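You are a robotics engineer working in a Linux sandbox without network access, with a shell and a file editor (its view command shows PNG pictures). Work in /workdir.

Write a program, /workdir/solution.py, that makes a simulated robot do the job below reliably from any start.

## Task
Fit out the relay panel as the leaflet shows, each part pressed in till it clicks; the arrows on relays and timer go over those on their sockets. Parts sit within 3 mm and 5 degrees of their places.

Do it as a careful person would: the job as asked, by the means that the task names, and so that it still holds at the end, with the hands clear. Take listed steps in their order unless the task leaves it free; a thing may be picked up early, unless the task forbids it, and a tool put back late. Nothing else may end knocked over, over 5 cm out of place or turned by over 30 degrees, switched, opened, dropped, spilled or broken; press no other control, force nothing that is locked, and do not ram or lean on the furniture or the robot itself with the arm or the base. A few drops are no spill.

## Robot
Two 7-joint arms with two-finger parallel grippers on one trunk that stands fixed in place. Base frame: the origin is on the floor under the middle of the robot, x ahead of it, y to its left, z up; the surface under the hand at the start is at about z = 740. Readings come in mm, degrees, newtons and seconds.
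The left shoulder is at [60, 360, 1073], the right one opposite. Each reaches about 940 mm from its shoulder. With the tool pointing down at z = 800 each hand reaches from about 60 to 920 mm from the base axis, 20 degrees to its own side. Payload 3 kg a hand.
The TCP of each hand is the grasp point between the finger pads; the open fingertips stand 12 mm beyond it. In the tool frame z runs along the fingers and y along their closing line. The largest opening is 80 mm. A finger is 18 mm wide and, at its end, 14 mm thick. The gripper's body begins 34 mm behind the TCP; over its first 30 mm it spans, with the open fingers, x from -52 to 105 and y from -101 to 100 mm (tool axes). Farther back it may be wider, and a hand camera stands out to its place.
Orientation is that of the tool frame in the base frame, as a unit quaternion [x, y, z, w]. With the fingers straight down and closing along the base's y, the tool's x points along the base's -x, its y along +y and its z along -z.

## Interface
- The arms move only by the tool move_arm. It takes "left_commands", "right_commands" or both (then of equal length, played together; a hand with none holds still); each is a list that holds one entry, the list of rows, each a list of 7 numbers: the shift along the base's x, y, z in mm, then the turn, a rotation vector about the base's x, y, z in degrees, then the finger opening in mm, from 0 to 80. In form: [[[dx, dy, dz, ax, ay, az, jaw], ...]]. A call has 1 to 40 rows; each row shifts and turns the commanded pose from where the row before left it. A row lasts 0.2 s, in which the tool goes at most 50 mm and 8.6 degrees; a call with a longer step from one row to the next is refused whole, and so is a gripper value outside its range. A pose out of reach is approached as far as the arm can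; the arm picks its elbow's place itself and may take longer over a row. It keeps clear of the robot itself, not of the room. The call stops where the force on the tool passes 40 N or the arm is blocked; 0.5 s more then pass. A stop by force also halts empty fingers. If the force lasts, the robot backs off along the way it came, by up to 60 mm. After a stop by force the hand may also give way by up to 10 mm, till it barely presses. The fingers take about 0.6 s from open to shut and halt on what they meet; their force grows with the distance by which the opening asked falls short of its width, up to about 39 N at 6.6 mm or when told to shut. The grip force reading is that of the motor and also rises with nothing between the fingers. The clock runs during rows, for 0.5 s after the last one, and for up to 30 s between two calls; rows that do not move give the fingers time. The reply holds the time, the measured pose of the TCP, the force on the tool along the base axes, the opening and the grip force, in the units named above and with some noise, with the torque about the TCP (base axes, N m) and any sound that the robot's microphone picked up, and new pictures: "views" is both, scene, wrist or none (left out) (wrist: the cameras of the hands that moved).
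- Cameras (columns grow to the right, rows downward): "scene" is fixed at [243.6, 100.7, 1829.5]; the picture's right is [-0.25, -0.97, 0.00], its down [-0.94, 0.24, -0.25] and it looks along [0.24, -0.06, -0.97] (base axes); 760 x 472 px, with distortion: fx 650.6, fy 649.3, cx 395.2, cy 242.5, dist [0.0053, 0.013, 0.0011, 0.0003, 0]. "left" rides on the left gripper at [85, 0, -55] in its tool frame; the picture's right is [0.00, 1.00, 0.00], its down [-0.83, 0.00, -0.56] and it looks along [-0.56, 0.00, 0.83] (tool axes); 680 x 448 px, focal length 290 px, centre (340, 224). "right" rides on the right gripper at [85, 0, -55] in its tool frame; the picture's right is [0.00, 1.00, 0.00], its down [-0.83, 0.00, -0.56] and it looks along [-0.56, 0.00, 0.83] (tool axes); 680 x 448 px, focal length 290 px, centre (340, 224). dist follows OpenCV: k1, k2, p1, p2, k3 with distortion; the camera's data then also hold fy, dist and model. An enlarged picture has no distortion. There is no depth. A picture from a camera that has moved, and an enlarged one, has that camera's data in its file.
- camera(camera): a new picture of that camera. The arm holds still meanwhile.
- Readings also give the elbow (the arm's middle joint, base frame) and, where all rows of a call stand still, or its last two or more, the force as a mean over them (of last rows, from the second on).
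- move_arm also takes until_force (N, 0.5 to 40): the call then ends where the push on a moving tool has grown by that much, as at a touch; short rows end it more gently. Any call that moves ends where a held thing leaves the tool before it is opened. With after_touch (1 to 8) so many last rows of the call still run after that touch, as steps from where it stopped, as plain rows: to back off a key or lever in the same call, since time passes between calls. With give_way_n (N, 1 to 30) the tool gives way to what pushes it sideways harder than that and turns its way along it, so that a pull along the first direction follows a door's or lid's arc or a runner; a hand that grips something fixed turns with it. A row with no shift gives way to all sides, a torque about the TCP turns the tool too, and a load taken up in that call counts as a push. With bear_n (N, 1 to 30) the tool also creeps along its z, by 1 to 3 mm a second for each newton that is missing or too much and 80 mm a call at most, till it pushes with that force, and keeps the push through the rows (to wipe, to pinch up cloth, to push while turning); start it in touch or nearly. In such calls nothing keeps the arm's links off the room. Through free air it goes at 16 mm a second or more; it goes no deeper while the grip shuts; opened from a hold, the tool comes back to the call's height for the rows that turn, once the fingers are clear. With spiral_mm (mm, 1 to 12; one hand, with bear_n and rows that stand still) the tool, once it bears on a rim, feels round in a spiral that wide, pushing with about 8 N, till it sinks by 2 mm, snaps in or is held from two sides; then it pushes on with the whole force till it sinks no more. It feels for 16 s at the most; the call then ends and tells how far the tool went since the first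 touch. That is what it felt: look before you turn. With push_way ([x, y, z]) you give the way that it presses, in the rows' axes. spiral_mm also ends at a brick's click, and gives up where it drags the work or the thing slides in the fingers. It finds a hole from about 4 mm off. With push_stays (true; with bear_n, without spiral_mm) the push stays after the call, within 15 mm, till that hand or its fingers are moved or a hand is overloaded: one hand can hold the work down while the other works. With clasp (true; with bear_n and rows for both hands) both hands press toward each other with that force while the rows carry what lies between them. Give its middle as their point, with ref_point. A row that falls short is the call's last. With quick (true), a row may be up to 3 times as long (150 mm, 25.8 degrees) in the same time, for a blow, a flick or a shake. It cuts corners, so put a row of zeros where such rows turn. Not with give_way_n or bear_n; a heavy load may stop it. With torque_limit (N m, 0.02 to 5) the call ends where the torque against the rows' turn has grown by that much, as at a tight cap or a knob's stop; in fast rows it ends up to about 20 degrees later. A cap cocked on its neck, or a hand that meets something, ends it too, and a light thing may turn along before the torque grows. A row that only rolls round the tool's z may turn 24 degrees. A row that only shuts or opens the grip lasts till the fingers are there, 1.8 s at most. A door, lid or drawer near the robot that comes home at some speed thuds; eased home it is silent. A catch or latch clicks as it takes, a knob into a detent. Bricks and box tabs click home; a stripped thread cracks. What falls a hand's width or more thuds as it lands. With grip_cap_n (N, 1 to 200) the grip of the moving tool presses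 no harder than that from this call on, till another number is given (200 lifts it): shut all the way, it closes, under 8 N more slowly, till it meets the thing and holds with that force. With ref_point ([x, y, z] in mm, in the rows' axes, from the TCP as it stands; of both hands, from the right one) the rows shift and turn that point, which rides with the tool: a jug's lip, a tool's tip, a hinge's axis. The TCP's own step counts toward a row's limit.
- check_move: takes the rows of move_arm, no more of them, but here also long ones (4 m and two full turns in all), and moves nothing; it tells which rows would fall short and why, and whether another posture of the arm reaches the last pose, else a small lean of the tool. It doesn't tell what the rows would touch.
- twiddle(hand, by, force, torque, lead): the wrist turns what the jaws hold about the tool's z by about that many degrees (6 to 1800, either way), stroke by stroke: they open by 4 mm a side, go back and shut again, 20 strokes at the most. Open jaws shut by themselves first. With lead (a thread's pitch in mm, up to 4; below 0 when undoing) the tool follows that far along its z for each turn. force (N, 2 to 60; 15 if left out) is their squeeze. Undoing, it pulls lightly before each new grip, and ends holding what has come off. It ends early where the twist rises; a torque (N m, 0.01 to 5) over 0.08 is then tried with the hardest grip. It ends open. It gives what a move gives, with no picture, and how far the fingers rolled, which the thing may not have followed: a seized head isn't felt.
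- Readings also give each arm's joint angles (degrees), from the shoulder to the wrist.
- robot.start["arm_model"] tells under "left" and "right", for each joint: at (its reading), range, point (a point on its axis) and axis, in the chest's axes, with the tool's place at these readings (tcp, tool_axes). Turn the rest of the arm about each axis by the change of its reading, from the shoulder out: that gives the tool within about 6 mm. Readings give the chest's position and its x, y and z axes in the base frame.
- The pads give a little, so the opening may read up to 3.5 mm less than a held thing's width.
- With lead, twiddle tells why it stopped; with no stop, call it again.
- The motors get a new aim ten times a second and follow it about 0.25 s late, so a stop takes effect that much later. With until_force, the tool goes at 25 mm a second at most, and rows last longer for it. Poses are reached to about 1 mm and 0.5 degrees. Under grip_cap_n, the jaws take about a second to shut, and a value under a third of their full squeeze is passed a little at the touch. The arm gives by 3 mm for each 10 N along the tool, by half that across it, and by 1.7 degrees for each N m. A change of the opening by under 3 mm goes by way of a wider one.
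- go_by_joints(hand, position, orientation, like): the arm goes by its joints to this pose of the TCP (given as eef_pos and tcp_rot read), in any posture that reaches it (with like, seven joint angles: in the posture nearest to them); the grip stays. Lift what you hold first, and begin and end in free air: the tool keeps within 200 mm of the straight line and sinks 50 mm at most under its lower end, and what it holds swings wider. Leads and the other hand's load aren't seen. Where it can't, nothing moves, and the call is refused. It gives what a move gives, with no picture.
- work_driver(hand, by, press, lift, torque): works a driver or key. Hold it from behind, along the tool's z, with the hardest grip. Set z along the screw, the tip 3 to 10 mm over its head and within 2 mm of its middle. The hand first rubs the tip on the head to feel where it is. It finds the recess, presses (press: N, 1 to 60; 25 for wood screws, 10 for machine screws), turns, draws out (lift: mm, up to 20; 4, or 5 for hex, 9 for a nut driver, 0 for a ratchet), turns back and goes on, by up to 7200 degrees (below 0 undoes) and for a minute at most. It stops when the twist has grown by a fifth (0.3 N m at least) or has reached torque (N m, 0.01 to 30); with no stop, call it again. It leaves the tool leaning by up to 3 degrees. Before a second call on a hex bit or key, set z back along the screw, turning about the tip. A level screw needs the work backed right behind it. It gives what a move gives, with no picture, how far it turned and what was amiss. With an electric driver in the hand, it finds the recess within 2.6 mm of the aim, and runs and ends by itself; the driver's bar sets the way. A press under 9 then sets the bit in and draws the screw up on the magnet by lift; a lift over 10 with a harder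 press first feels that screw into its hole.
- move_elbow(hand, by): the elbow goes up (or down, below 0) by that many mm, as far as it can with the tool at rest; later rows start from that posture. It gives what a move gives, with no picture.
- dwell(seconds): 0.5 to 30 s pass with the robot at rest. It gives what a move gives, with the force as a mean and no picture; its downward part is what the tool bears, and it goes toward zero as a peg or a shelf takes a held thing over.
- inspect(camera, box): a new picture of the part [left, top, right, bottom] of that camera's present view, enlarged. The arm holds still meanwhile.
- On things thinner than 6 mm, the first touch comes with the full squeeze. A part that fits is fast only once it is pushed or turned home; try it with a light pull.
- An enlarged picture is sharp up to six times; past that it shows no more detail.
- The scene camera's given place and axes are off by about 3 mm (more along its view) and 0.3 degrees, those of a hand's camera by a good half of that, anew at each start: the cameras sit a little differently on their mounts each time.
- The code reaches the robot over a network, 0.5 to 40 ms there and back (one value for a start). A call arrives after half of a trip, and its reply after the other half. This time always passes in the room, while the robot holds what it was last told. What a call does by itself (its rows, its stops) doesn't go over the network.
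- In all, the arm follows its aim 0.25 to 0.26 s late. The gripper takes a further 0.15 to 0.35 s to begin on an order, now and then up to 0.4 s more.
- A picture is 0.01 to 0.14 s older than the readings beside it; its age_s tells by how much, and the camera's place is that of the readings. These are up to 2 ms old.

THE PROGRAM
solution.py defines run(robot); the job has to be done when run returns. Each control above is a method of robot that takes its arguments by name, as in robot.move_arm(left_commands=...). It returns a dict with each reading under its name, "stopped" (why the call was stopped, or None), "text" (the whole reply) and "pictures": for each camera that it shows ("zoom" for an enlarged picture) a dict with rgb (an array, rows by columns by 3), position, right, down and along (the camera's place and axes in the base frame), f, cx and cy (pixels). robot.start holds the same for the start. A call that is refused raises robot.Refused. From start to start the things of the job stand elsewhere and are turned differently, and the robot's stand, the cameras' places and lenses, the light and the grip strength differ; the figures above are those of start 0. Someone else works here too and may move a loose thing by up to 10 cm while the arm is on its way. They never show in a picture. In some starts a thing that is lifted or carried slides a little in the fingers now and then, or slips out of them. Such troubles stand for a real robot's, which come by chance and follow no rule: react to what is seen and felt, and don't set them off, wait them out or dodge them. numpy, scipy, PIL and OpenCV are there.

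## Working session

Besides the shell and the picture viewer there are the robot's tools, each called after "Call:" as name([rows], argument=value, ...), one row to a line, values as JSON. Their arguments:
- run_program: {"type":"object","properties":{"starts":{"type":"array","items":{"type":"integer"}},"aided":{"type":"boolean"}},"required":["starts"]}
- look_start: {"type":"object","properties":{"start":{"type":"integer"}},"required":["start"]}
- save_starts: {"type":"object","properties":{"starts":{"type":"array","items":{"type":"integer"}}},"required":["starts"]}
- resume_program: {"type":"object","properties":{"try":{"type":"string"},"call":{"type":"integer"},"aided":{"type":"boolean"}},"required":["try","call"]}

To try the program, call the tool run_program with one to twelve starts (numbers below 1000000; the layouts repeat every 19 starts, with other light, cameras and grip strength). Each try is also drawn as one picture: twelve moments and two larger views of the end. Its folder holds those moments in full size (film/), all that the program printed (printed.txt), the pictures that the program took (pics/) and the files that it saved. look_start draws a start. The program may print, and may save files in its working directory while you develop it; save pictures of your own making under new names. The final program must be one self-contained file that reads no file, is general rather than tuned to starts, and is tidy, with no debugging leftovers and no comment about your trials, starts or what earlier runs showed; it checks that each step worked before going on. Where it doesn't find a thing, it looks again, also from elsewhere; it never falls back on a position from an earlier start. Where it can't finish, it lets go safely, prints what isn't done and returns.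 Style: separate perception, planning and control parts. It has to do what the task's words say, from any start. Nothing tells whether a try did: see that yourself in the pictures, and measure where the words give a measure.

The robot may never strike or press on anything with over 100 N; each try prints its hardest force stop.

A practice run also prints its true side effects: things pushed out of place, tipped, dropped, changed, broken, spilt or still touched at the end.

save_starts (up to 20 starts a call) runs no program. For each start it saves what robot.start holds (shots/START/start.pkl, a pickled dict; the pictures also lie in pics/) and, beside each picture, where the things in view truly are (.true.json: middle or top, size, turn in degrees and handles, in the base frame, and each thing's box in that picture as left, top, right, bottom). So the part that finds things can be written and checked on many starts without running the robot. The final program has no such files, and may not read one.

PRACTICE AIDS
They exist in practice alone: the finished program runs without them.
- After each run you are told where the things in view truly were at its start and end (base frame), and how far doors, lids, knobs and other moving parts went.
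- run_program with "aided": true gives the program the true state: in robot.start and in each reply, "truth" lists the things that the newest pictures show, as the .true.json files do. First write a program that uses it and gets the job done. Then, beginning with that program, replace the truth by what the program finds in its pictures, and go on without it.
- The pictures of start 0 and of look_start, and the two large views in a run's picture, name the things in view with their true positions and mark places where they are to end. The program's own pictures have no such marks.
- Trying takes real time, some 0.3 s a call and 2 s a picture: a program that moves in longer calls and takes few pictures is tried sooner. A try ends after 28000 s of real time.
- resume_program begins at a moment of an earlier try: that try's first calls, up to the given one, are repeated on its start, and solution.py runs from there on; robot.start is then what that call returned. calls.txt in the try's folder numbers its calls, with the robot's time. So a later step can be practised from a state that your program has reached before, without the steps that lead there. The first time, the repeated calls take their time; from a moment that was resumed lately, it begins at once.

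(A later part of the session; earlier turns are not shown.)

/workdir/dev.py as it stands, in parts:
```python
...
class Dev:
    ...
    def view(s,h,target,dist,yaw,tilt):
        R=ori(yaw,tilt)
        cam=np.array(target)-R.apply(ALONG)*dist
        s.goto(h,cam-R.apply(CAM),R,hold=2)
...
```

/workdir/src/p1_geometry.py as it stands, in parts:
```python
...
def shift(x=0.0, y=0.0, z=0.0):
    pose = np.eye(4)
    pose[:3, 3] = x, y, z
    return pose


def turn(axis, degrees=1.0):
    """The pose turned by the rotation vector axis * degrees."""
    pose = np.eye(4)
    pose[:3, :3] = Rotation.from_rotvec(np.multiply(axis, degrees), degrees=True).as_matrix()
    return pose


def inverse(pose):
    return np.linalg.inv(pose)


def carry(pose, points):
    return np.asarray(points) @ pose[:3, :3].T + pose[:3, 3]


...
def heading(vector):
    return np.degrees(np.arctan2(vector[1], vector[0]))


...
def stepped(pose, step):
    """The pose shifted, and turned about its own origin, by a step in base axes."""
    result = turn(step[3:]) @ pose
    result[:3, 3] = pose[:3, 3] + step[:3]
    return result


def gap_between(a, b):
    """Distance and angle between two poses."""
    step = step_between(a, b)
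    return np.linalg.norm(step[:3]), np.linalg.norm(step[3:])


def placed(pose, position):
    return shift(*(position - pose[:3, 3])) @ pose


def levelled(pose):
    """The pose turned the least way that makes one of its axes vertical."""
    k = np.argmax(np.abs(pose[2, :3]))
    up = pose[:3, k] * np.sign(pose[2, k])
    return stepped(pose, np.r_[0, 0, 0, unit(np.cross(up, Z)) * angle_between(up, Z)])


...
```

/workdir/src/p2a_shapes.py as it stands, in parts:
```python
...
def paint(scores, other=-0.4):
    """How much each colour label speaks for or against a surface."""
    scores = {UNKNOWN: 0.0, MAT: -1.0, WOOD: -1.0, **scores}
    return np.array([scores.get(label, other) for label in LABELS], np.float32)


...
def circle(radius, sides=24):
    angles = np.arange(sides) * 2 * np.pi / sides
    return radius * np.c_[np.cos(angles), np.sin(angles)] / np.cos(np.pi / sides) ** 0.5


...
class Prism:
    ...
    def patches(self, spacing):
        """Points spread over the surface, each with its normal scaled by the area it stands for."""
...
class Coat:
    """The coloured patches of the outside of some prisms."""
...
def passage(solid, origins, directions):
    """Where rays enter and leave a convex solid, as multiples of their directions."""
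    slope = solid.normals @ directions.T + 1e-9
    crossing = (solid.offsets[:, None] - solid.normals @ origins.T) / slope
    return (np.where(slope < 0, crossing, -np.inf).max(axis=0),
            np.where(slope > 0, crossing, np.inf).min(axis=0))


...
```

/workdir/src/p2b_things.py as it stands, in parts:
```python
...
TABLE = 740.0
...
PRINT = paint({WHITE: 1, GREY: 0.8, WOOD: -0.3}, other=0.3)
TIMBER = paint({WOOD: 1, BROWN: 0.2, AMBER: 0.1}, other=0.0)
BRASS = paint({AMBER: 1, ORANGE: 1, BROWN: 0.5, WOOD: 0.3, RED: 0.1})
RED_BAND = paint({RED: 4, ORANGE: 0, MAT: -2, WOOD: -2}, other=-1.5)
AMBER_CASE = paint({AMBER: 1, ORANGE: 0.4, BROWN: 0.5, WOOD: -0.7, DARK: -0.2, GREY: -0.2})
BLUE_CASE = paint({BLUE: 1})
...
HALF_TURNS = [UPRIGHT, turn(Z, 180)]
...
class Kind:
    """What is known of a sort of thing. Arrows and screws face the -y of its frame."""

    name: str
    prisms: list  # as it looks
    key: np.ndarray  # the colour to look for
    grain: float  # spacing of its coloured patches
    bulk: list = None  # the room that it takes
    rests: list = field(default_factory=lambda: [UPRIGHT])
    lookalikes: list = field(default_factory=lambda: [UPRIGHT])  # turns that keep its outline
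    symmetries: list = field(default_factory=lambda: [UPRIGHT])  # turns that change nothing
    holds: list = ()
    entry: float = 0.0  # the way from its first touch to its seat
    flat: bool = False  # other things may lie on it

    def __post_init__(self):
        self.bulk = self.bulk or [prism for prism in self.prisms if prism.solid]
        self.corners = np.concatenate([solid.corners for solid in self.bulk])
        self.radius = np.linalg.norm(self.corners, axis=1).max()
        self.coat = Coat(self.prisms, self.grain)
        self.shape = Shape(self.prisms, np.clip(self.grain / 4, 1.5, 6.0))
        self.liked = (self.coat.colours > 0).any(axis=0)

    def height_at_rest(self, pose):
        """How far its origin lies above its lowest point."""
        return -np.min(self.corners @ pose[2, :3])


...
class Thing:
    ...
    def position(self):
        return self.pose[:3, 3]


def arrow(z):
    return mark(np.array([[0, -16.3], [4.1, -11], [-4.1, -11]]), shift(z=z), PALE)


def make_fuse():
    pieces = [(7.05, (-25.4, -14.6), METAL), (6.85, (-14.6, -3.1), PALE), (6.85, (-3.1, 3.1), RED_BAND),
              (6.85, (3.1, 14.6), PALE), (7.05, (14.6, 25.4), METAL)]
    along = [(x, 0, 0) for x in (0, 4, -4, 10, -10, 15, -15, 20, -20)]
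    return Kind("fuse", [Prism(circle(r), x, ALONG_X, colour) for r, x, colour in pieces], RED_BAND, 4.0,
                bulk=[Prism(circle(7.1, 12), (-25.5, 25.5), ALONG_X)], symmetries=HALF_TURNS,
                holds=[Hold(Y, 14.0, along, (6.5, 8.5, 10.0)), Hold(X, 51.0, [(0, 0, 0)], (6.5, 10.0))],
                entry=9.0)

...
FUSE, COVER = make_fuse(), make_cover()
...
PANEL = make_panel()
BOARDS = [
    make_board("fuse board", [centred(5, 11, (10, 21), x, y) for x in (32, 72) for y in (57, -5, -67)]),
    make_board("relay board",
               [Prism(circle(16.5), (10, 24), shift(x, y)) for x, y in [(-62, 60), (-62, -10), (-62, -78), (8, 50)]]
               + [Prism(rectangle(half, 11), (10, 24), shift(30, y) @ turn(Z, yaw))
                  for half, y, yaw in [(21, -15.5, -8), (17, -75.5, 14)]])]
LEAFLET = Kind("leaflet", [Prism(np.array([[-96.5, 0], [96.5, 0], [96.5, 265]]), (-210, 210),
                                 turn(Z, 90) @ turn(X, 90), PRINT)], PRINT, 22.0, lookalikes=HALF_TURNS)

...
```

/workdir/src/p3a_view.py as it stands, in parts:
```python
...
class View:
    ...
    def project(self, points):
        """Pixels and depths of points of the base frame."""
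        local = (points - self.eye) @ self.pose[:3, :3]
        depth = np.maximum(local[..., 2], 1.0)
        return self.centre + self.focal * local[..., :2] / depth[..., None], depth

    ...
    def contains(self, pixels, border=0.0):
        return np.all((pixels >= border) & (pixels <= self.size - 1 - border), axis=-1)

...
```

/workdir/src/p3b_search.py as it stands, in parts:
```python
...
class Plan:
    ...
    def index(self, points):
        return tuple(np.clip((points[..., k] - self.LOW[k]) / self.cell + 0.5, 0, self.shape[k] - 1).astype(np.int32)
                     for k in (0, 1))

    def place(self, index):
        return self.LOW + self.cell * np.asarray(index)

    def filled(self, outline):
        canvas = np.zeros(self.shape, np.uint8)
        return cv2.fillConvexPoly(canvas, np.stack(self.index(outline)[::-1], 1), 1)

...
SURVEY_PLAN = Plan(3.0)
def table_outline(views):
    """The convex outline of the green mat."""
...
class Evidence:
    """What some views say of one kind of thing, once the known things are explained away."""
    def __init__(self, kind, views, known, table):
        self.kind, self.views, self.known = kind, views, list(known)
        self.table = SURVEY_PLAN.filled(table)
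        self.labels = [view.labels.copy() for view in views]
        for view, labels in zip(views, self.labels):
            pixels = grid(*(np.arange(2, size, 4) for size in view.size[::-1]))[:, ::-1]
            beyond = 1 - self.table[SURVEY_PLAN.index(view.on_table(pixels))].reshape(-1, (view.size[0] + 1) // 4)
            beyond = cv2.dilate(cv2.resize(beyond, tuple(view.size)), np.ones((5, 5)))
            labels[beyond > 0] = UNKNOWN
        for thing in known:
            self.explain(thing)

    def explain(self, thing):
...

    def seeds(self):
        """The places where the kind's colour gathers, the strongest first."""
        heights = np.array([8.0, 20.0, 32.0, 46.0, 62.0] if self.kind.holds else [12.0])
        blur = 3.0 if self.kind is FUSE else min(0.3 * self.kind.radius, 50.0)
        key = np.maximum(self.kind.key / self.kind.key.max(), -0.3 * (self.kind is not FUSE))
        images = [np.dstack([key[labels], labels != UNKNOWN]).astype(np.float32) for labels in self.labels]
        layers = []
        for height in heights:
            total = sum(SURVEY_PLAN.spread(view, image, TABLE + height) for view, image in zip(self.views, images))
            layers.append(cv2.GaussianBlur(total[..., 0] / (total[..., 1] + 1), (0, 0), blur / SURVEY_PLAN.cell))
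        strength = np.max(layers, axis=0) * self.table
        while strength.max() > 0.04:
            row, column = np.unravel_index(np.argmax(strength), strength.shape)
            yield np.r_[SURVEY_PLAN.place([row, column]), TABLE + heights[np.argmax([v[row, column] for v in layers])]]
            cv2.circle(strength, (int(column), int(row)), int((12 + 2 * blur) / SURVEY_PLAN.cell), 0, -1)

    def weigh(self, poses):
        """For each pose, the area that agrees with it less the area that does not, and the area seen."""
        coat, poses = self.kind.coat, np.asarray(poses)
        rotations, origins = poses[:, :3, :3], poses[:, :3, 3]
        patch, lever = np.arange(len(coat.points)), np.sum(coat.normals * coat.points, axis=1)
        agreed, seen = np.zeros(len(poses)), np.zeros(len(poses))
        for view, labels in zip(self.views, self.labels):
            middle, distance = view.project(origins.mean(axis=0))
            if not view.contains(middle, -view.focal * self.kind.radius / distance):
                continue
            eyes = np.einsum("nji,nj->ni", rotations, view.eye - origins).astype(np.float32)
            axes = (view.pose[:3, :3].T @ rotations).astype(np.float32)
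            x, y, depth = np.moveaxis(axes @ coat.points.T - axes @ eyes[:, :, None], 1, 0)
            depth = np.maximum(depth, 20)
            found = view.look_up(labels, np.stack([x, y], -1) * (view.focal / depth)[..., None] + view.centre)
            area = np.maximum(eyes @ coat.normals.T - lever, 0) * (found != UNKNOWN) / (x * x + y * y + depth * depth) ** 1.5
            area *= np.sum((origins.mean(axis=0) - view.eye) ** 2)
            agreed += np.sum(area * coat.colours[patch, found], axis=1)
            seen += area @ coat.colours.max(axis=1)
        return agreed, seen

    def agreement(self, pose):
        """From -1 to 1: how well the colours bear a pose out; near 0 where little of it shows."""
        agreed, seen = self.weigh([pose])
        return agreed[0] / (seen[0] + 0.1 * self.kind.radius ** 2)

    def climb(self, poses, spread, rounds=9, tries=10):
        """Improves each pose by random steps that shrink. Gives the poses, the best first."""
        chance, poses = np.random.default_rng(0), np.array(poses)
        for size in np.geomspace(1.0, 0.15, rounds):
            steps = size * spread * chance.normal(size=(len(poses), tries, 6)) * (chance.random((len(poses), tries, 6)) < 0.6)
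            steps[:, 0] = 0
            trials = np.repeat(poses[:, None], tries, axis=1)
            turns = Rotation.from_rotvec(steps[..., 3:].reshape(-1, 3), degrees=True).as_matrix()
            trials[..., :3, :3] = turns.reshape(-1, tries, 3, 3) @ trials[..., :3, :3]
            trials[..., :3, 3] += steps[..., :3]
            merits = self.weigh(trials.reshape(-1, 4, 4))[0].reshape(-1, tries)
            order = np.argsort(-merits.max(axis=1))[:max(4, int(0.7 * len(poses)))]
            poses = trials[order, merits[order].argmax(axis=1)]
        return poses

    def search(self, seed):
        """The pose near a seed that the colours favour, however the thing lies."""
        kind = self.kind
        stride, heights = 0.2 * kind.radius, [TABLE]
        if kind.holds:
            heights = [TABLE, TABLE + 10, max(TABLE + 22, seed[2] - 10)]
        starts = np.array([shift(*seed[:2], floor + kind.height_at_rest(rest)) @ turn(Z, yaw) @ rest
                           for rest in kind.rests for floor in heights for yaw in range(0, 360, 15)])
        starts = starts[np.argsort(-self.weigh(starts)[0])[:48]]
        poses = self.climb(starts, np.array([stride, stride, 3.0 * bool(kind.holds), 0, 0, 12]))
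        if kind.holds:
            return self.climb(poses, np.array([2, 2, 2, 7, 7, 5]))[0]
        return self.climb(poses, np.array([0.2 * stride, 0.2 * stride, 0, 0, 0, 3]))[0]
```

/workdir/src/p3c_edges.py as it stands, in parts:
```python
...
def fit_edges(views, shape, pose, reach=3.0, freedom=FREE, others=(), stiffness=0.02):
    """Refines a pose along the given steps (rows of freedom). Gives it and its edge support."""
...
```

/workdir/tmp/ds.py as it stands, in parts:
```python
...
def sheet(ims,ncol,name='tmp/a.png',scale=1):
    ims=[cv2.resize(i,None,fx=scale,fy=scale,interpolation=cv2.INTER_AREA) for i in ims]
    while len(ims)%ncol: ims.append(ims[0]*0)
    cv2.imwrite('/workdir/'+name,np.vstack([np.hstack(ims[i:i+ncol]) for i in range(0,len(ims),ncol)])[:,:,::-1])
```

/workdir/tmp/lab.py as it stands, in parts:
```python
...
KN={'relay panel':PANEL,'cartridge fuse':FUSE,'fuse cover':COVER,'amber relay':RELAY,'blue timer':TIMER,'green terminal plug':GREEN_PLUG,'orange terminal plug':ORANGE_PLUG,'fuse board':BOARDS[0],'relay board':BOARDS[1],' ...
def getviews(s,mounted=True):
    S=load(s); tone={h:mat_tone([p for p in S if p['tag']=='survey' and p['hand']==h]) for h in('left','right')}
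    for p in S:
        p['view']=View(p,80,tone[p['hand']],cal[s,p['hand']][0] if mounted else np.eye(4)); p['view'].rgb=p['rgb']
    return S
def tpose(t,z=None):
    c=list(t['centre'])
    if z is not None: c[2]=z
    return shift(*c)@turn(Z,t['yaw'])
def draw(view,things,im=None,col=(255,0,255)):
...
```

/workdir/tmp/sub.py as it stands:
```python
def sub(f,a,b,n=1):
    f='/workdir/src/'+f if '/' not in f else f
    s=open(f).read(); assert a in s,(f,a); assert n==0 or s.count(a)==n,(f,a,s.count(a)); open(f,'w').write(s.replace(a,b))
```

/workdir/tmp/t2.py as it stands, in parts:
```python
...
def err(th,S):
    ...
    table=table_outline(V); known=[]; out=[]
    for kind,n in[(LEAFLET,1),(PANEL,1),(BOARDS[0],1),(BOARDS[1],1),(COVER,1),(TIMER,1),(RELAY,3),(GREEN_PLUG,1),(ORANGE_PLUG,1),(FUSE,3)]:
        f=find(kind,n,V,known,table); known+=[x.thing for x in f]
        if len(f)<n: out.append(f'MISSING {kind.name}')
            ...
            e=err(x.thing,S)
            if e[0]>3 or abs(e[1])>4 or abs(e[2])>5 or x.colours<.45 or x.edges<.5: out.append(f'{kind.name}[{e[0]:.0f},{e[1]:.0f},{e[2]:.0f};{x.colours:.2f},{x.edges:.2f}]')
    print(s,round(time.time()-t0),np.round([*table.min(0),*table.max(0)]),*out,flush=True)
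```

View /workdir/tmp/a.png

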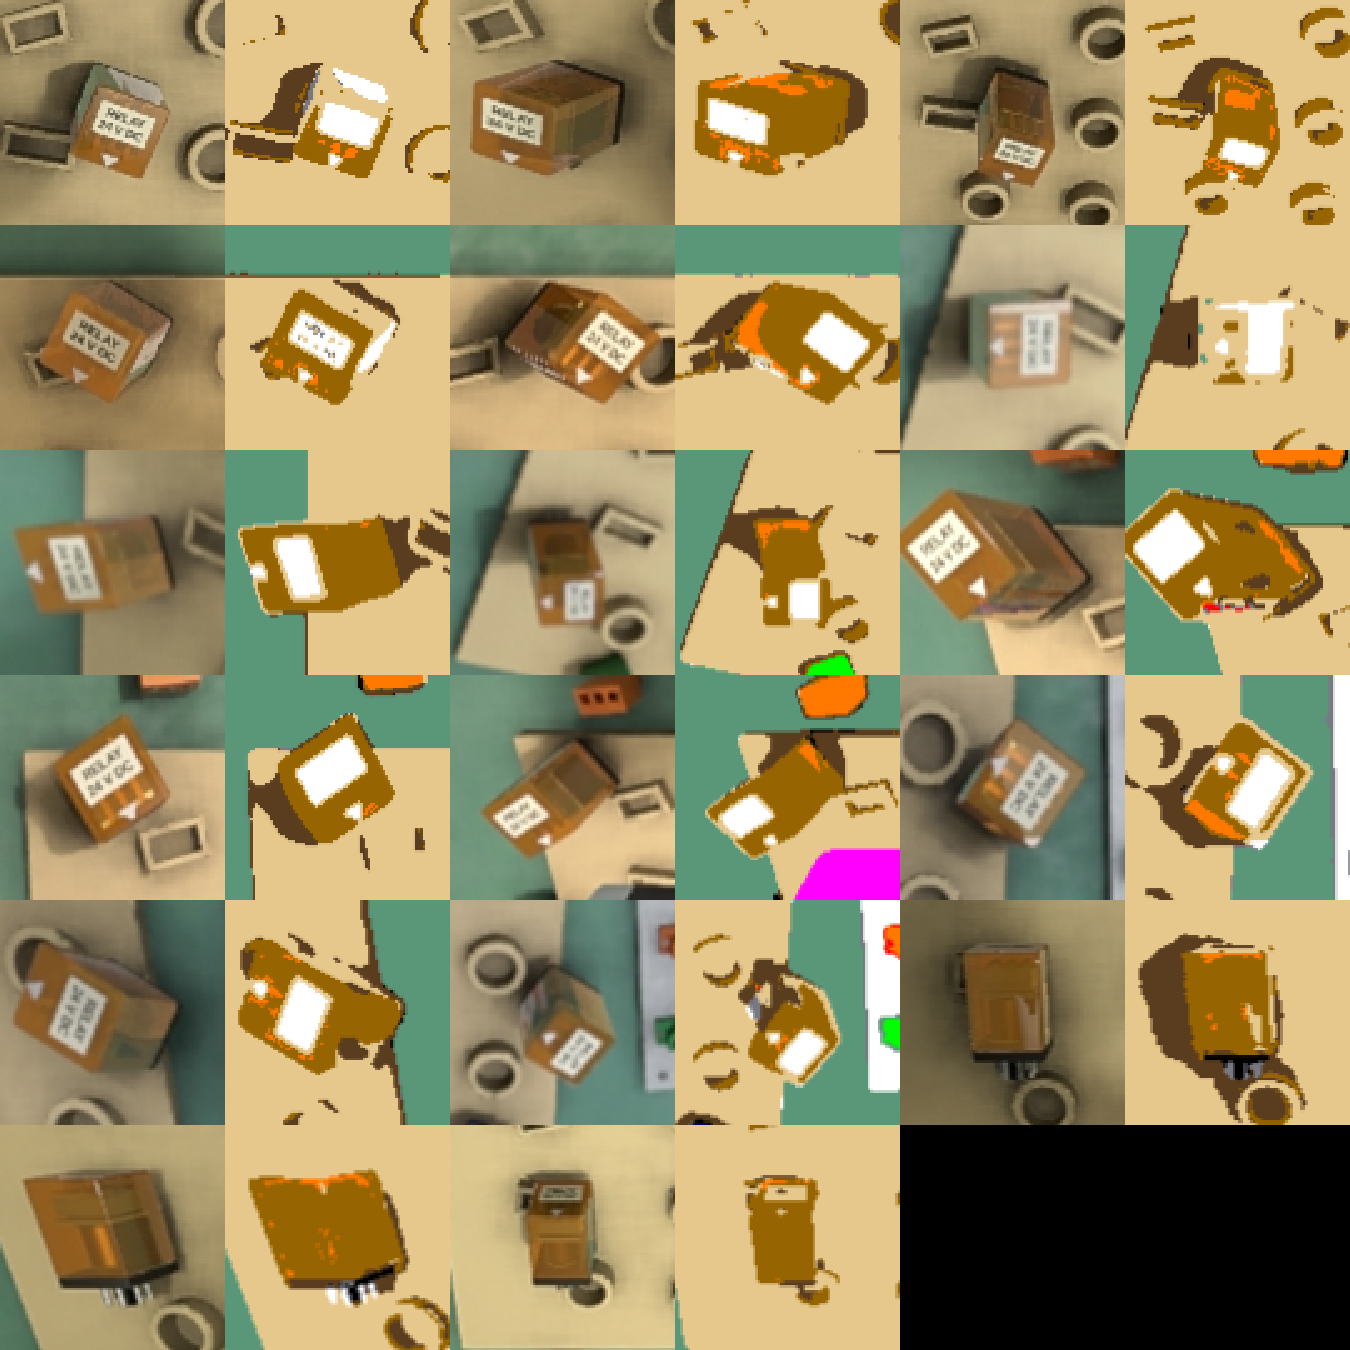

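```bash
cd /workdir; python3 - <<'E'
exec(open('tmp/sub.py').read())
sub('p2b_things.py','TIMBER = paint({WOOD: 1, BROWN: 0.2, AMBER: 0.1}, other=0.0)','TIMBER = paint({WOOD: 1}, other=0.0)')
sub('p2b_things.py','BROWN: 0.5, WOOD: -0.7,','BROWN: 0.3, WOOD: -0.5,')
sub('p2b_things.py','''    flat: bool = False  # other things may lie on it
''','''    flat: bool = False  # other things may lie on it
    yaws: range = range(0, 360, 15)  # the turns to try in a search
''')
sub('p2b_things.py','PRINT, 22.0, lookalikes=HALF_TURNS)','PRINT, 22.0, yaws=range(-160, -10, 10))')
sub('p2b_things.py','''        self.coat = Coat(''','''        self.skin = np.concatenate([self.corners] + [solid.patches(self.grain)[0] for solid in self.bulk])
        self.coat = Coat(''')
sub('p2b_things.py','''        return self.pose[:3, 3]

''','''        return self.pose[:3, 3]

    def top_at(self, places):
        """The height of its upper surface over some places; minus infinity beside it."""
        back = inverse(self.pose)
        origins = carry(back, np.c_[places[:, :2], np.zeros(len(places))])
        tops = np.full(len(places), -np.inf)
        for solid in self.kind.bulk:
            offsets = origins - solid.middle
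            near = np.flatnonzero(np.sum(offsets ** 2, axis=1) - (offsets @ back[:3, 2]) ** 2 < solid.radius ** 2)
            enter, leave = passage(solid, origins[near], back[None, :3, 2])
            tops[near] = np.maximum(tops[near], np.where(enter < leave, leave, -np.inf))
        return tops

''')
sub('p3b_search.py','for yaw in range(0, 360, 15)])','for yaw in kind.yaws])')
E
cat > src/p3d_find.py <<'E'
# ======================================================================================
# Perception: finding things
# ======================================================================================

@dataclass
class Sighting:
    thing: Thing
    colours: float  # agreement of the colours
    edges: float  # support by the edges

    @property
    def convincing(self):
        return self.colours > 0.15 and self.edges > 0.4 and self.colours + self.edges > 0.85


def tidied(kind, pose):
    """The pose with a slight lean taken out, and a round fuse rolled so that its z is up."""
    if kind is FUSE and abs(pose[2, 0]) < 0.95:
        pose = pose @ turn(X, heading([pose[2, 2], -pose[2, 1]]))
    return levelled(pose) if gap_between(pose, levelled(pose))[1] < 2.5 else pose


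def plausibility(thing, known):
    """A bonus for a part that rests on something, and a smaller one if it is the right way up."""
    points = carry(thing.pose, thing.kind.skin)
    ground = np.max([np.full(len(points), TABLE)] + [t.top_at(points) for t in known if t.kind.flat], axis=0)
    gaps = points[:, 2] - ground
    afloat, sunk = gaps.min(), -np.percentile(gaps, 3)
    return 0.06 * thing.pose[2, 2] - 0.04 * np.clip(max(afloat, sunk) - 2.5, 0, 6)


def refine(evidence, pose, reach=3.0, freedom=None):
    """Fits the edges of the evidence's kind near a pose."""
    kind = evidence.kind
    if freedom is None:
        freedom = FREE if kind.holds else ON_TABLE
    views = [view for view in evidence.views
             if view.contains(view.project(pose[:3, 3])[0], 0 if kind.holds else -150)]
    screens = [thing for thing in evidence.known if not thing.kind.flat or thing.kind is PANEL and kind.holds]
    pose, support = fit_edges(views, kind.shape, pose, reach, freedom, screens)
    return Sighting(Thing(kind, tidied(kind, pose)), evidence.agreement(pose), support)


def examine(evidence, seed):
    """The best fit near a seed, among the ways that a thing of that outline may lie."""
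    kind, rough = evidence.kind, evidence.search(seed)
    variants = [rough @ lookalike for lookalike in kind.lookalikes]
    if kind.holds:
        variants = [evidence.climb([variant], np.array([1.5, 1.5, 1.5, 3, 3, 3]), 5, 12)[0] for variant in variants]
    colours = [evidence.agreement(variant) for variant in variants]
    sightings = [refine(evidence, variant, 3.0 if kind.holds else 6.0)
                 for variant, value in zip(variants, colours) if value >= max(colours) - 0.3]
    return max(sightings, key=lambda s: s.colours + s.edges + (plausibility(s.thing, evidence.known) if kind.holds else 0))


def find(kinds, count, views, known, table):
    """Up to count further things that the views show; the kinds are alternatives of one colour."""
    evidences = [Evidence(kind, views, known, table) for kind in kinds]
    found, tried = [], []
    while len(found) < count and len(tried) < count + 3:
        seed = evidences[0].seed(tried)
        if seed is None:
            break
        tried.append(seed)
        sighting = max((examine(evidence, seed) for evidence in evidences), key=lambda s: s.edges)
        if sighting.convincing:
            found.append(sighting)
            for evidence in evidences:
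                evidence.explain(sighting.thing)
    return found
E
python3 - <<'E'
exec(open('/workdir/tmp/sub.py').read())
s=open('/workdir/src/p3b_search.py').read()
a=s.index('        while strength.max() > 0.04:'); b=s.index('    def weigh')
s=s[:a]+'''        for place in tried:
            cv2.circle(strength, np.array(SURVEY_PLAN.index(place))[::-1], int((15 + 2 * blur) / SURVEY_PLAN.cell), 0, -1)
        if strength.max() < 0.04:
            return None
        peak = np.unravel_index(np.argmax(strength), strength.shape)
        return np.r_[SURVEY_PLAN.place(peak), TABLE + heights[np.argmax([layer[peak] for layer in layers])]]

'''+s[b:]
s=s.replace('''    def seeds(self):
        """The places where the kind's colour gathers, the strongest first."""''','''    def seed(self, tried):
        """The place, apart from those tried, where the kind's colour gathers most; None if none."""''')
open('/workdir/src/p3b_search.py','w').write(s)
sub('./tmp/t2.py','(BOARDS[0],1),(BOARDS[1],1)','(BOARDS,2)')
sub('./tmp/t2.py','f=find(kind,n,V,known,table)','kinds=kind if isinstance(kind,list) else [kind]; kind=kinds[0]; f=find(kinds,n,V,known,table)')
sub('./tmp/t2.py','if e[0]>3 or','if e[0]>(8 if kind is LEAFLET else 3) or')
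sub('./tmp/t2.py','np.round([*table.min(0),*table.max(0)]),','')
E
export OMP_NUM_THREADS=1 OPENBLAS_NUM_THREADS=1; (python3 tmp/t2.py 0 3 14 20 21 23 24 25 26 27 > tmp/o1 & python3 tmp/t2.py 9 10 11 12 13 15 16 17 18 > tmp/o2; wait); cat tmp/o1 tmp/o2
```

```text
0 14
3 16 fuse[2,4,0;0.61,0.76]
14 19 relay[5,-1,7;0.48,0.73]
20 15 fuse[3,1,0;0.67,0.78]
21 16 orange plug[2,2,5;0.57,0.73]
23 15
24 13 fuse[3,-0,0;0.80,0.75]
25 13 green plug[2,178,3;0.47,0.65]
26 14
27 12 leaflet[9,-0,0;0.73,0.65] orange plug[1,-1,0;0.41,0.83]
9 14 relay[5,-0,-2;0.62,0.63] fuse[3,-1,0;0.44,0.70]
10 17 leaflet[10,-0,0;0.78,0.70] green plug[3,-1,5;0.55,0.68] orange plug[4,-0,8;0.68,0.70]
11 19 fuse[2,-8,0;0.53,0.73] fuse[2,0,0;0.44,0.78]
12 16 leaflet[9,-0,0;0.75,0.54] green plug[6,119,84;0.52,0.61]
13 14 green plug[3,0,-0;0.88,0.80]
15 13
16 13
17 13 relay[16,-178,90;0.29,0.62]
18 14 leaflet[9,0,0;0.80,0.78] green plug[3,2,0;0.83,0.74] orange plug[3,0,0;0.80,0.86]
```

```bash
cd /workdir; cat > tmp/t4.py <<'E'
exec(open('/workdir/tmp/t2.py').read().split("if __name__")[0])
rng=np.random.default_rng(1); bad=[]
for s in map(int,sys.argv[2:]):
    S=getviews(s); table=table_outline([p['view'] for p in S if p['tag']=='survey']); g={}; out=[]; t0=time.time(); E=[]
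    allt={tuple(t['centre']):Thing(KN[t['name']],tpose(t,None if KN[t['name']].holds else 740)) for t in S[0]['things'] if t['tilt']<15 or 'cart' in t['name']}
    for p in S:
        if p['tag']=='close': g.setdefault(tuple(p['thing']['centre']),[]).append(p)
    for c,ps in g.items():
        kind=KN[ps[0]['thing']['name']]; V=[p['view'] for p in ps]
        x=examine(Evidence(kind,V,[t for k,t in allt.items() if k!=c],table),np.array(c)+rng.normal(0,4,3)); e=err(x.thing,S); E.append([x.colours,x.edges])
        if e[0]>2.8 or abs(e[1])>2 or abs(e[2])>2.5 or x.colours<.45 or x.edges<.7:
            out.append(f'{kind.name}[{e[0]:.1f},{e[1]:.0f},{e[2]:.0f};{x.colours:.2f},{x.edges:.2f}]'); bad+=[draw(v,[x.thing])[:,116:564] for v in V]
    print(s,round(time.time()-t0),np.round(np.mean(E,0),2),*out,flush=True)
if bad: sheet(bad,6,f'tmp/{sys.argv[1]}.png',.6)
E
export OMP_NUM_THREADS=1 OPENBLAS_NUM_THREADS=1; (python3 tmp/t4.py a 0 3 14 20 21 23 24 25 26 27 > tmp/o1 & python3 tmp/t4.py b 9 10 11 12 13 15 16 17 18 > tmp/o2; wait); cat tmp/o1 tmp/o2
```

```text
0 4 [0.77 0.9 ] green plug[4.7,169,0;0.59,0.49]
3 4 [0.67 0.92] green plug[11.1,180,180;0.50,0.75]
14 4 [0.78 0.92]
20 4 [0.79 0.92] green plug[3.1,0,-0;0.91,0.91]
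21 4 [0.76 0.84] relay[4.7,18,0;0.45,0.43]
23 4 [0.82 0.95]
24 5 [0.81 0.94]
25 6 [0.76 0.93]
26 6 [0.8  0.92]
27 6 [0.71 0.88] relay[1.5,176,11;0.58,0.52]
9 4 [0.77 0.9 ] relay[5.9,-0,-0;0.76,0.62]
10 4 [0.74 0.94]
11 4 [0.78 0.94]
12 4 [0.81 0.92]
13 4 [0.77 0.92] relay[5.4,-0,7;0.78,0.69]
15 4 [0.78 0.92]
16 6 [0.77 0.89] relay[11.9,-177,87;0.34,0.48]
17 5 [0.76 0.92]
18 5 [0.78 0.93]
```

View /workdir/tmp/a.png

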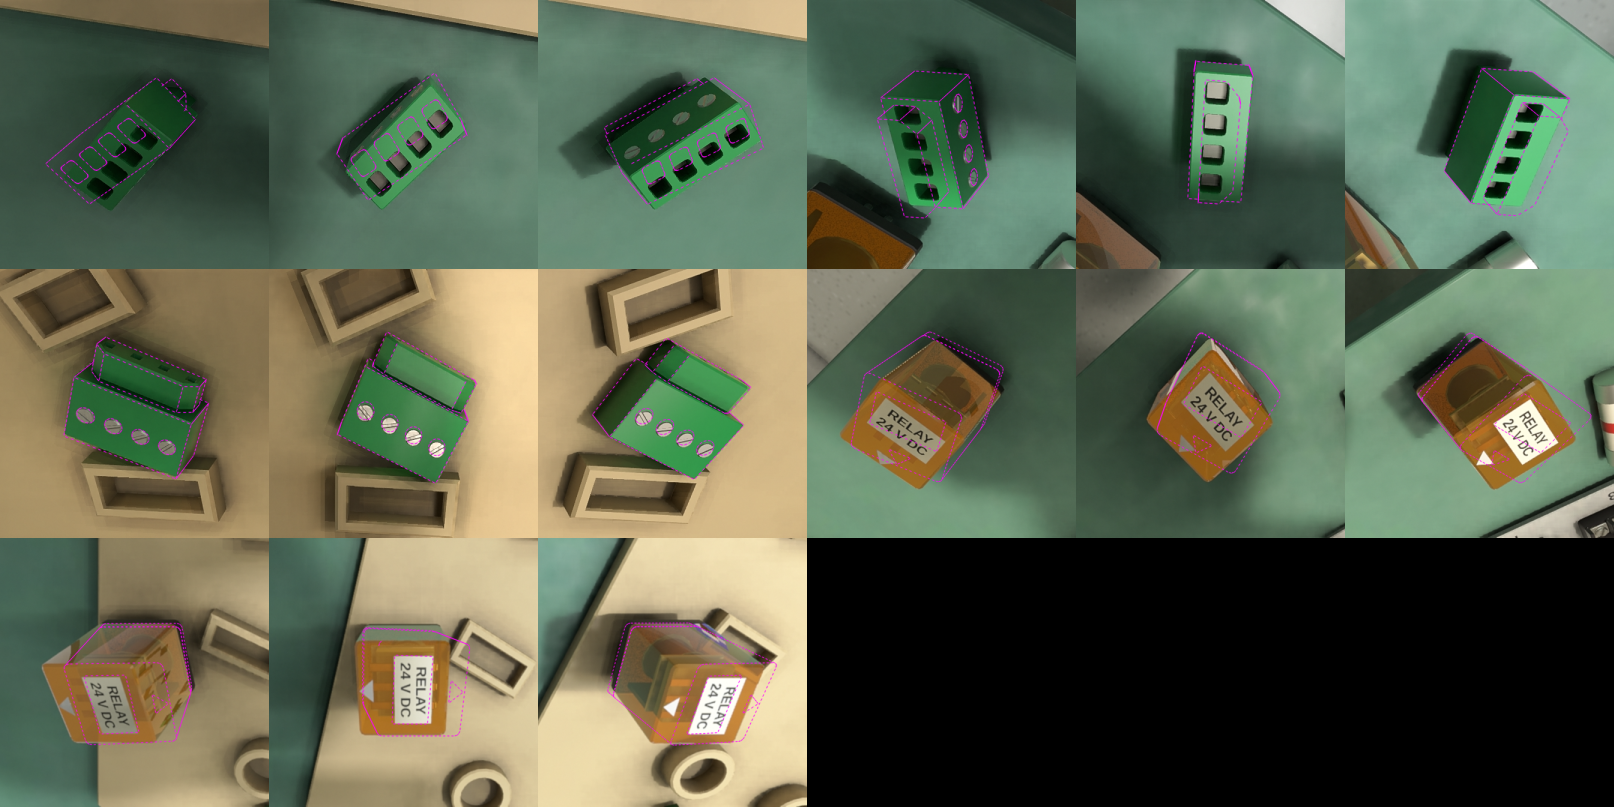

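View /workdir/tmp/b.png

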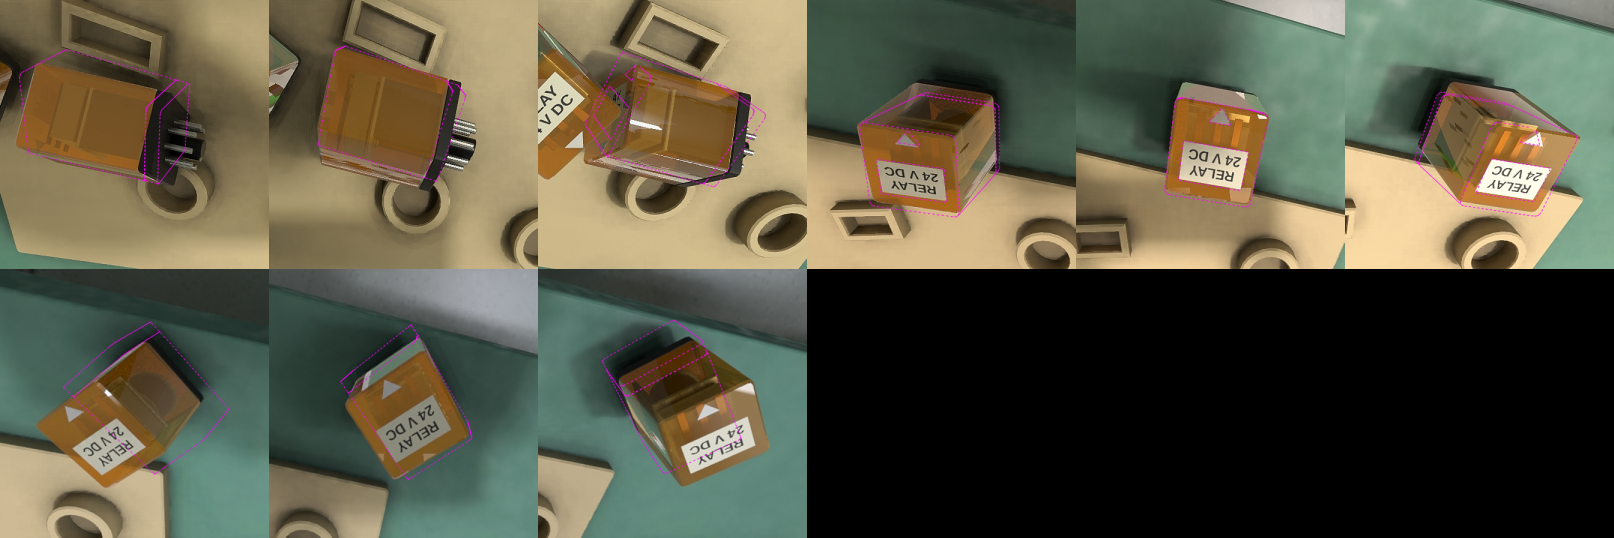

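```bash
cd /workdir; python3 - <<'E'
exec(open('/workdir/tmp/sub.py').read())
s=open('/workdir/src/p3b_search.py').read()
a=s.index('    def climb(')
s=s[:a]+'''    def climb(self, poses, spread, rounds=12, tries=12):
        """The best pose reached from any of these by random steps that shrink."""
        poses = np.array(poses)
        for size in np.geomspace(1.0, 0.12, rounds):
            shape = len(poses), tries, 6
            steps = size * np.array(spread) * self.chance.normal(size=shape) * (self.chance.random(shape) < 0.6)
            steps[:, 0] = 0
            trials = np.repeat(poses[:, None], tries, axis=1)
            turns = Rotation.from_rotvec(steps[..., 3:].reshape(-1, 3), degrees=True).as_matrix()
            trials[..., :3, :3] = turns.reshape(-1, tries, 3, 3) @ trials[..., :3, :3]
            trials[..., :3, 3] += steps[..., :3]
            merits = self.weigh(trials.reshape(-1, 4, 4))[0].reshape(-1, tries)
            order = np.argsort(-merits.max(axis=1))[:max(3, int(0.75 * len(poses)))]
            poses = trials[order, merits[order].argmax(axis=1)]
        return poses[0]

    def search(self, seed, rest):
        """The pose near a seed that the colours favour for a thing that rests in this way."""
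        kind = self.kind
        stride, rise = 0.2 * kind.radius, 4.0 * bool(kind.holds)
        floors = [TABLE, TABLE + 10, TABLE + 25] if kind.holds else [TABLE]
        starts = [shift(*seed[:2], floor + kind.height_at_rest(rest)) @ turn(Z, yaw) @ rest
                  for floor in floors for yaw in kind.yaws]
        middle = self.climb(starts[::5], [stride, stride, rise, 0, 0, 20], 6)[:3, 3]
        starts = np.array([placed(start, middle) for start in starts[:len(kind.yaws)]])
        starts = starts[np.argsort(-self.weigh(starts)[0])[:12]]
        return self.climb(starts, [stride / 2, stride / 2, rise, 0, 0, 8])
'''
s=s.replace('''        self.table = SURVEY_PLAN.filled(table)
''','''        self.table = SURVEY_PLAN.filled(table)
        self.chance = np.random.default_rng(len(views))
''')
open('/workdir/src/p3b_search.py','w').write(s)
s=open('/workdir/src/p3d_find.py').read()
a=s.index('def examine('); b=s.index('def find(')
s=s[:a]+'''def examine(evidence, seed):
    """The best fit near a seed, among all the ways that the thing may lie."""
    def favoured(poses, within):
        values = [evidence.agreement(pose) for pose in poses]
        return [pose for pose, value in zip(poses, values) if value >= max(values) - within]

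    def merit(sighting):
        return sighting.colours + 1.5 * sighting.edges + plausibility(sighting.thing, evidence.known)

    kind = evidence.kind
    level = [evidence.search(seed, rest) for rest in kind.rests]
    if not kind.holds:
        return max((refine(evidence, pose, 6.0) for pose in favoured([level[0] @ t for t in kind.lookalikes], 0.3)),
                   key=lambda sighting: sighting.colours + sighting.edges)
    leaning = [evidence.climb([pose] * 4, [3, 3, 3, 10, 10, 6]) for pose in favoured(level, 0.25)]
    best = max((refine(evidence, pose, 4.0) for pose in level[:1] + favoured(level + leaning, 0.15)), key=merit)
    variants = [evidence.climb([best.thing.pose @ t], [2, 2, 2, 2, 2, 2], 6) for t in kind.lookalikes[1:]]
    return max([best] + [refine(evidence, pose, 4.0) for pose in favoured([best.thing.pose] + variants, 0.3)], key=merit)


'''+s[b:]
open('/workdir/src/p3d_find.py','w').write(s)
E
export OMP_NUM_THREADS=1 OPENBLAS_NUM_THREADS=1; (python3 tmp/t4.py a 0 3 14 20 21 23 24 25 26 27 > tmp/o1 & python3 tmp/t4.py b 9 10 11 12 13 15 16 17 18 > tmp/o2; wait); cat tmp/o1 tmp/o2;  (python3 tmp/t2.py 0 3 14 20 21 23 24 25 26 27 > tmp/o1 & python3 tmp/t2.py 9 10 11 12 13 15 16 17 18 > tmp/o2; wait); cat tmp/o1 tmp/o2
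```

```text
0 17 [0.8  0.95]
3 15 [0.7  0.93]
14 13 [0.78 0.91]
20 15 [0.79 0.92] green plug[3.2,0,-0;0.91,0.91]
21 14 [0.79 0.89]
23 15 [0.82 0.95]
24 13 [0.81 0.94]
25 14 [0.77 0.93]
26 16 [0.8  0.92]
27 11 [0.73 0.92]
9 17 [0.77 0.9 ] relay[5.7,-0,0;0.75,0.63]
10 16 [0.75 0.94]
11 12 [0.78 0.94]
12 13 [0.81 0.92]
13 16 [0.75 0.91] relay[9.0,179,0;0.60,0.60]
15 13 [0.78 0.92]
16 13 [0.82 0.93]
17 14 [0.76 0.92]
18 17 [0.78 0.93]
0 23
3 24 fuse[2,4,0;0.62,0.76]
14 25 fuse[3,5,0;0.64,0.81]
20 21 fuse[3,1,0;0.69,0.78]
21 26 leaflet[10,-2,0;0.80,0.65] orange plug[2,2,6;0.57,0.73]
23 30 orange plug[2,0,-20;0.82,0.84]
24 19 fuse[3,-6,0;0.79,0.76]
25 23
26 22
27 22 leaflet[9,-0,0;0.72,0.65] orange plug[1,-0,0;0.40,0.82]
9 23 relay[8,-0,0;0.65,0.58] fuse[4,1,0;0.42,0.70]
10 29 leaflet[10,-0,0;0.79,0.70]
11 28 fuse[3,-6,0;0.55,0.73]
12 21
13 25 green plug[3,0,-0;0.88,0.80]
15 23
16 20
17 22
18 25 leaflet[9,0,0;0.80,0.77] green plug[3,2,0;0.83,0.75] orange plug[3,0,0;0.80,0.86]
```

```bash
cd /workdir; python3 - <<'E'
exec(open('/workdir/tmp/sub.py').read())
sub('p3d_find.py','def examine(evidence, seed):','def examine(evidence, seed, restarts=0):')
sub('p3d_find.py','''    return max([best] + [refine(evidence, pose, 4.0) for pose in favoured([best.thing.pose] + variants, 0.3)], key=merit)
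''','''    best = max([best] + [refine(evidence, pose, 4.0) for pose in favoured([best.thing.pose] + variants, 0.3)], key=merit)
    for lookalike in itertools.islice(itertools.cycle(kind.lookalikes[:4]), restarts):
        if best.edges > 0.82:
            break
        start = stepped(best.thing.pose @ lookalike, evidence.chance.normal(size=6) * [3, 3, 4, 2, 2, 2])
        best = max(best, refine(evidence, start, 6.0), key=merit)
    return best
''')
sub('./tmp/t4.py','rng.normal(0,4,3))','rng.normal(0,4,3),20)')
E
export OMP_NUM_THREADS=1 OPENBLAS_NUM_THREADS=1; (python3 tmp/t4.py a 9 3 14 21 27 0 20 > tmp/o1 & python3 tmp/t4.py b 13 9 16 18 10 15 > tmp/o2; wait); cat tmp/o1 tmp/o2; sed -n 1,60p runs/005_start4/printed.txt | cut -c1-260 | head -40
```

```text
9 16 [0.77 0.9 ] relay[5.7,-0,-4;0.76,0.63]
3 13 [0.7  0.93]
14 14 [0.78 0.91]
21 15 [0.79 0.89]
27 12 [0.72 0.92]
0 15 [0.8  0.95]
20 16 [0.79 0.91] green plug[3.2,0,-0;0.91,0.91]
13 12 [0.76 0.95]
9 15 [0.77 0.93]
16 14 [0.82 0.93]
18 14 [0.78 0.93]
10 12 [0.75 0.94]
15 15 [0.78 0.92]
== fuse
10.6 [651.9, 93.1, 753.7] F [-0.3, 0.7, 0.3] T [-0.03, -0.02, 0.01] w 34.6 g 0.0 None []
11.9 [651.9, 93.1, 753.6] F [0.1, -1.0, 0.2] T [0.01, 0.01, 0.02] w 13.1 g 33.0 None []
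13.4 [652.4, 92.1, 879.6] F [0.2, 0.9, -0.4] T [-0.03, 0.03, 0.01] w 13.1 g 32.5 None []
target [523.70296201  32.45343124 781.5       ]
22.1 [523.5, 31.5, 785.5] F [0.2, 0.6, -2.7] T [0.02, 0.02, -0.03] w 13.1 g 32.8 stopped in row 10 (left hand): the force on the tool changed by as much as was asked; the commanded pose now lies on the row's line, as far along as the tool got ["stopped in row 
23.2 [523.5, 31.5, 785.5] F [3.3, -0.4, -0.8] T [0.01, 0.02, -0.05] w 13.1 g 33.6 None []
24.3 [523.5, 31.4, 785.1] F [3.0, 0.8, 3.1] T [-0.01, 0.01, -0.06] w 13.1 g 33.1 None []
25.4 [523.6, 31.2, 784.7] F [1.1, 1.6, 5.4] T [0.0, 0.02, -0.07] w 13.1 g 32.9 None []
26.5 [523.6, 31.2, 784.2] F [0.3, 2.3, 7.2] T [0.02, -0.02, -0.06] w 13.1 g 32.8 None []
27.6 [523.5, 31.2, 783.6] F [-0.4, 3.5, 10.2] T [0.02, -0.02, -0.06] w 13.1 g 33.0 None []
28.7 [523.5, 31.2, 781.9] F [-1.0, 2.2, 9.5] T [0.01, -0.02, -0.07] w 13.1 g 33.5 None []
29.8 [523.5, 31.5, 780.8] F [0.3, 1.6, 7.9] T [0.01, -0.01, -0.06] w 13.1 g 33.5 None []
30.9 [523.5, 31.5, 779.5] F [2.7, 1.1, 7.2] T [-0.01, -0.05, -0.04] w 13.1 g 33.7 None ['heard: snap']
32.0 [523.5, 31.5, 779.4] F [-1.4, 2.0, 11.4] T [-0.03, 0.03, -0.07] w 13.1 g 32.7 None []
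33.1 [523.6, 31.5, 779.4] F [-2.7, 2.7, 14.4] T [-0.04, 0.02, -0.05] w 13.1 g 33.1 None []
34.2 [523.6, 31.5, 779.3] F [-4.9, 5.8, 20.0] T [0.0, 0.03, -0.05] w 13.1 g 32.8 None []
35.3 [523.6, 31.5, 779.3] F [-6.9, 6.4, 25.3] T [0.04, 0.03, -0.05] w 13.1 g 33.0 None []
36.4 [523.6, 31.0, 778.1] F [-6.3, 6.4, 25.1] T [0.05, 0.06, -0.02] w 13.2 g 33.2 None []
37.5 [523.8, 30.5, 776.7] F [-5.3, 5.0, 25.5] T [0.01, 0.0, 0.0] w 13.0 g 33.1 None []
38.6 [523.8, 30.5, 776.7] F [-4.4, 4.3, 23.2] T [0.01, 0.03, -0.03] w 13.0 g 33.0 None []
40.6 [523.7, 30.5, 776.8] F [0.3, -0.2, 0.4] T [0.01, 0.0, 0.01] w 20.9 g 0.2 None []
== cover
53.0 [686.3, 258.2, 796.2] F [-0.2, -0.4, 2.5] T [-0.03, -0.01, 0.01] w 34.1 g 0.1 None []
54.3 [686.6, 258.0, 796.1] F [-0.4, -0.1, 2.0] T [-0.01, 0.03, 0.01] w 13.3 g 33.0 None []
55.6 [686.0, 259.0, 878.6] F [-0.1, -0.4, -1.6] T [0.0, -0.05, -0.02] w 13.3 g 33.0 None []
target [523.70296201  32.45343124 798.        ]
66.6 [524.2, 32.3, 803.4] F [0.0, 0.7, -1.1] T [-0.02, 0.04, 0.0] w 13.3 g 33.1 stopped in row 19 (left hand): the force on the tool changed by as much as was asked; the commanded pose now lies on the row's line, as far along as the tool got ["stopped in row 1
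67.7 [524.6, 32.3, 803.0] F [-2.8, 0.5, 2.1] T [-0.1, 0.25, -0.1] w 13.3 g 33.4 None []
68.8 [524.3, 32.4, 802.8] F [-2.1, -0.9, 3.4] T [-0.17, 0.33, -0.06] w 13.3 g 33.0 None []
69.9 [524.1, 32.6, 800.2] F [-3.2, -2.1, 2.0] T [-0.13, 0.16, -0.05] w 13.3 g 32.9 None []
71.0 [523.8, 32.2, 799.4] F [-6.3, -0.7, 2.7] T [-0.07, -0.03, -0.13] w 13.3 g 33.4 None ['heard: snap']
72.1 [523.8, 32.2, 799.4] F [-6.1, 0.9, 7.1] T [-0.05, -0.02, -0.11] w 13.3 g 33.1 None []
73.2 [523.8, 32.2, 799.3] F [-6.5, 3.3, 11.1] T [0.03, 0.05, -0.16] w 13.3 g 33.0 None []
74.3 [523.8, 32.1, 799.3] F [-6.3, 3.1, 13.9] T [-0.03, 0.1, -0.16] w 13.3 g 32.8 None []
75.4 [523.8, 32.1, 799.3] F [-7.3, 3.8, 18.1] T [-0.04, 0.12, -0.13] w 13.3 g 33.2 None []
76.5 [523.8, 32.1, 799.3] F [-9.4, 5.0, 23.1] T [0.01, 0.17, -0.12] w 13.3 g 32.7 None []
77.7 [523.8, 32.1, 799.3] F [-9.4, 2.6, 24.6] T [0.01, 0.24, -0.09] w 13.3 g 33.5 None []
78.8 [523.8, 32.1, 799.3] F [-11.4, 7.9, 30.0] T [0.07, 0.25, -0.12] w 13.3 g 33.0 None []
79.9 [523.8, 32.1, 799.3] F [-9.3, 5.8, 24.7] T [0.02, 0.16, -0.14] w 13.3 g 32.9 None []
```

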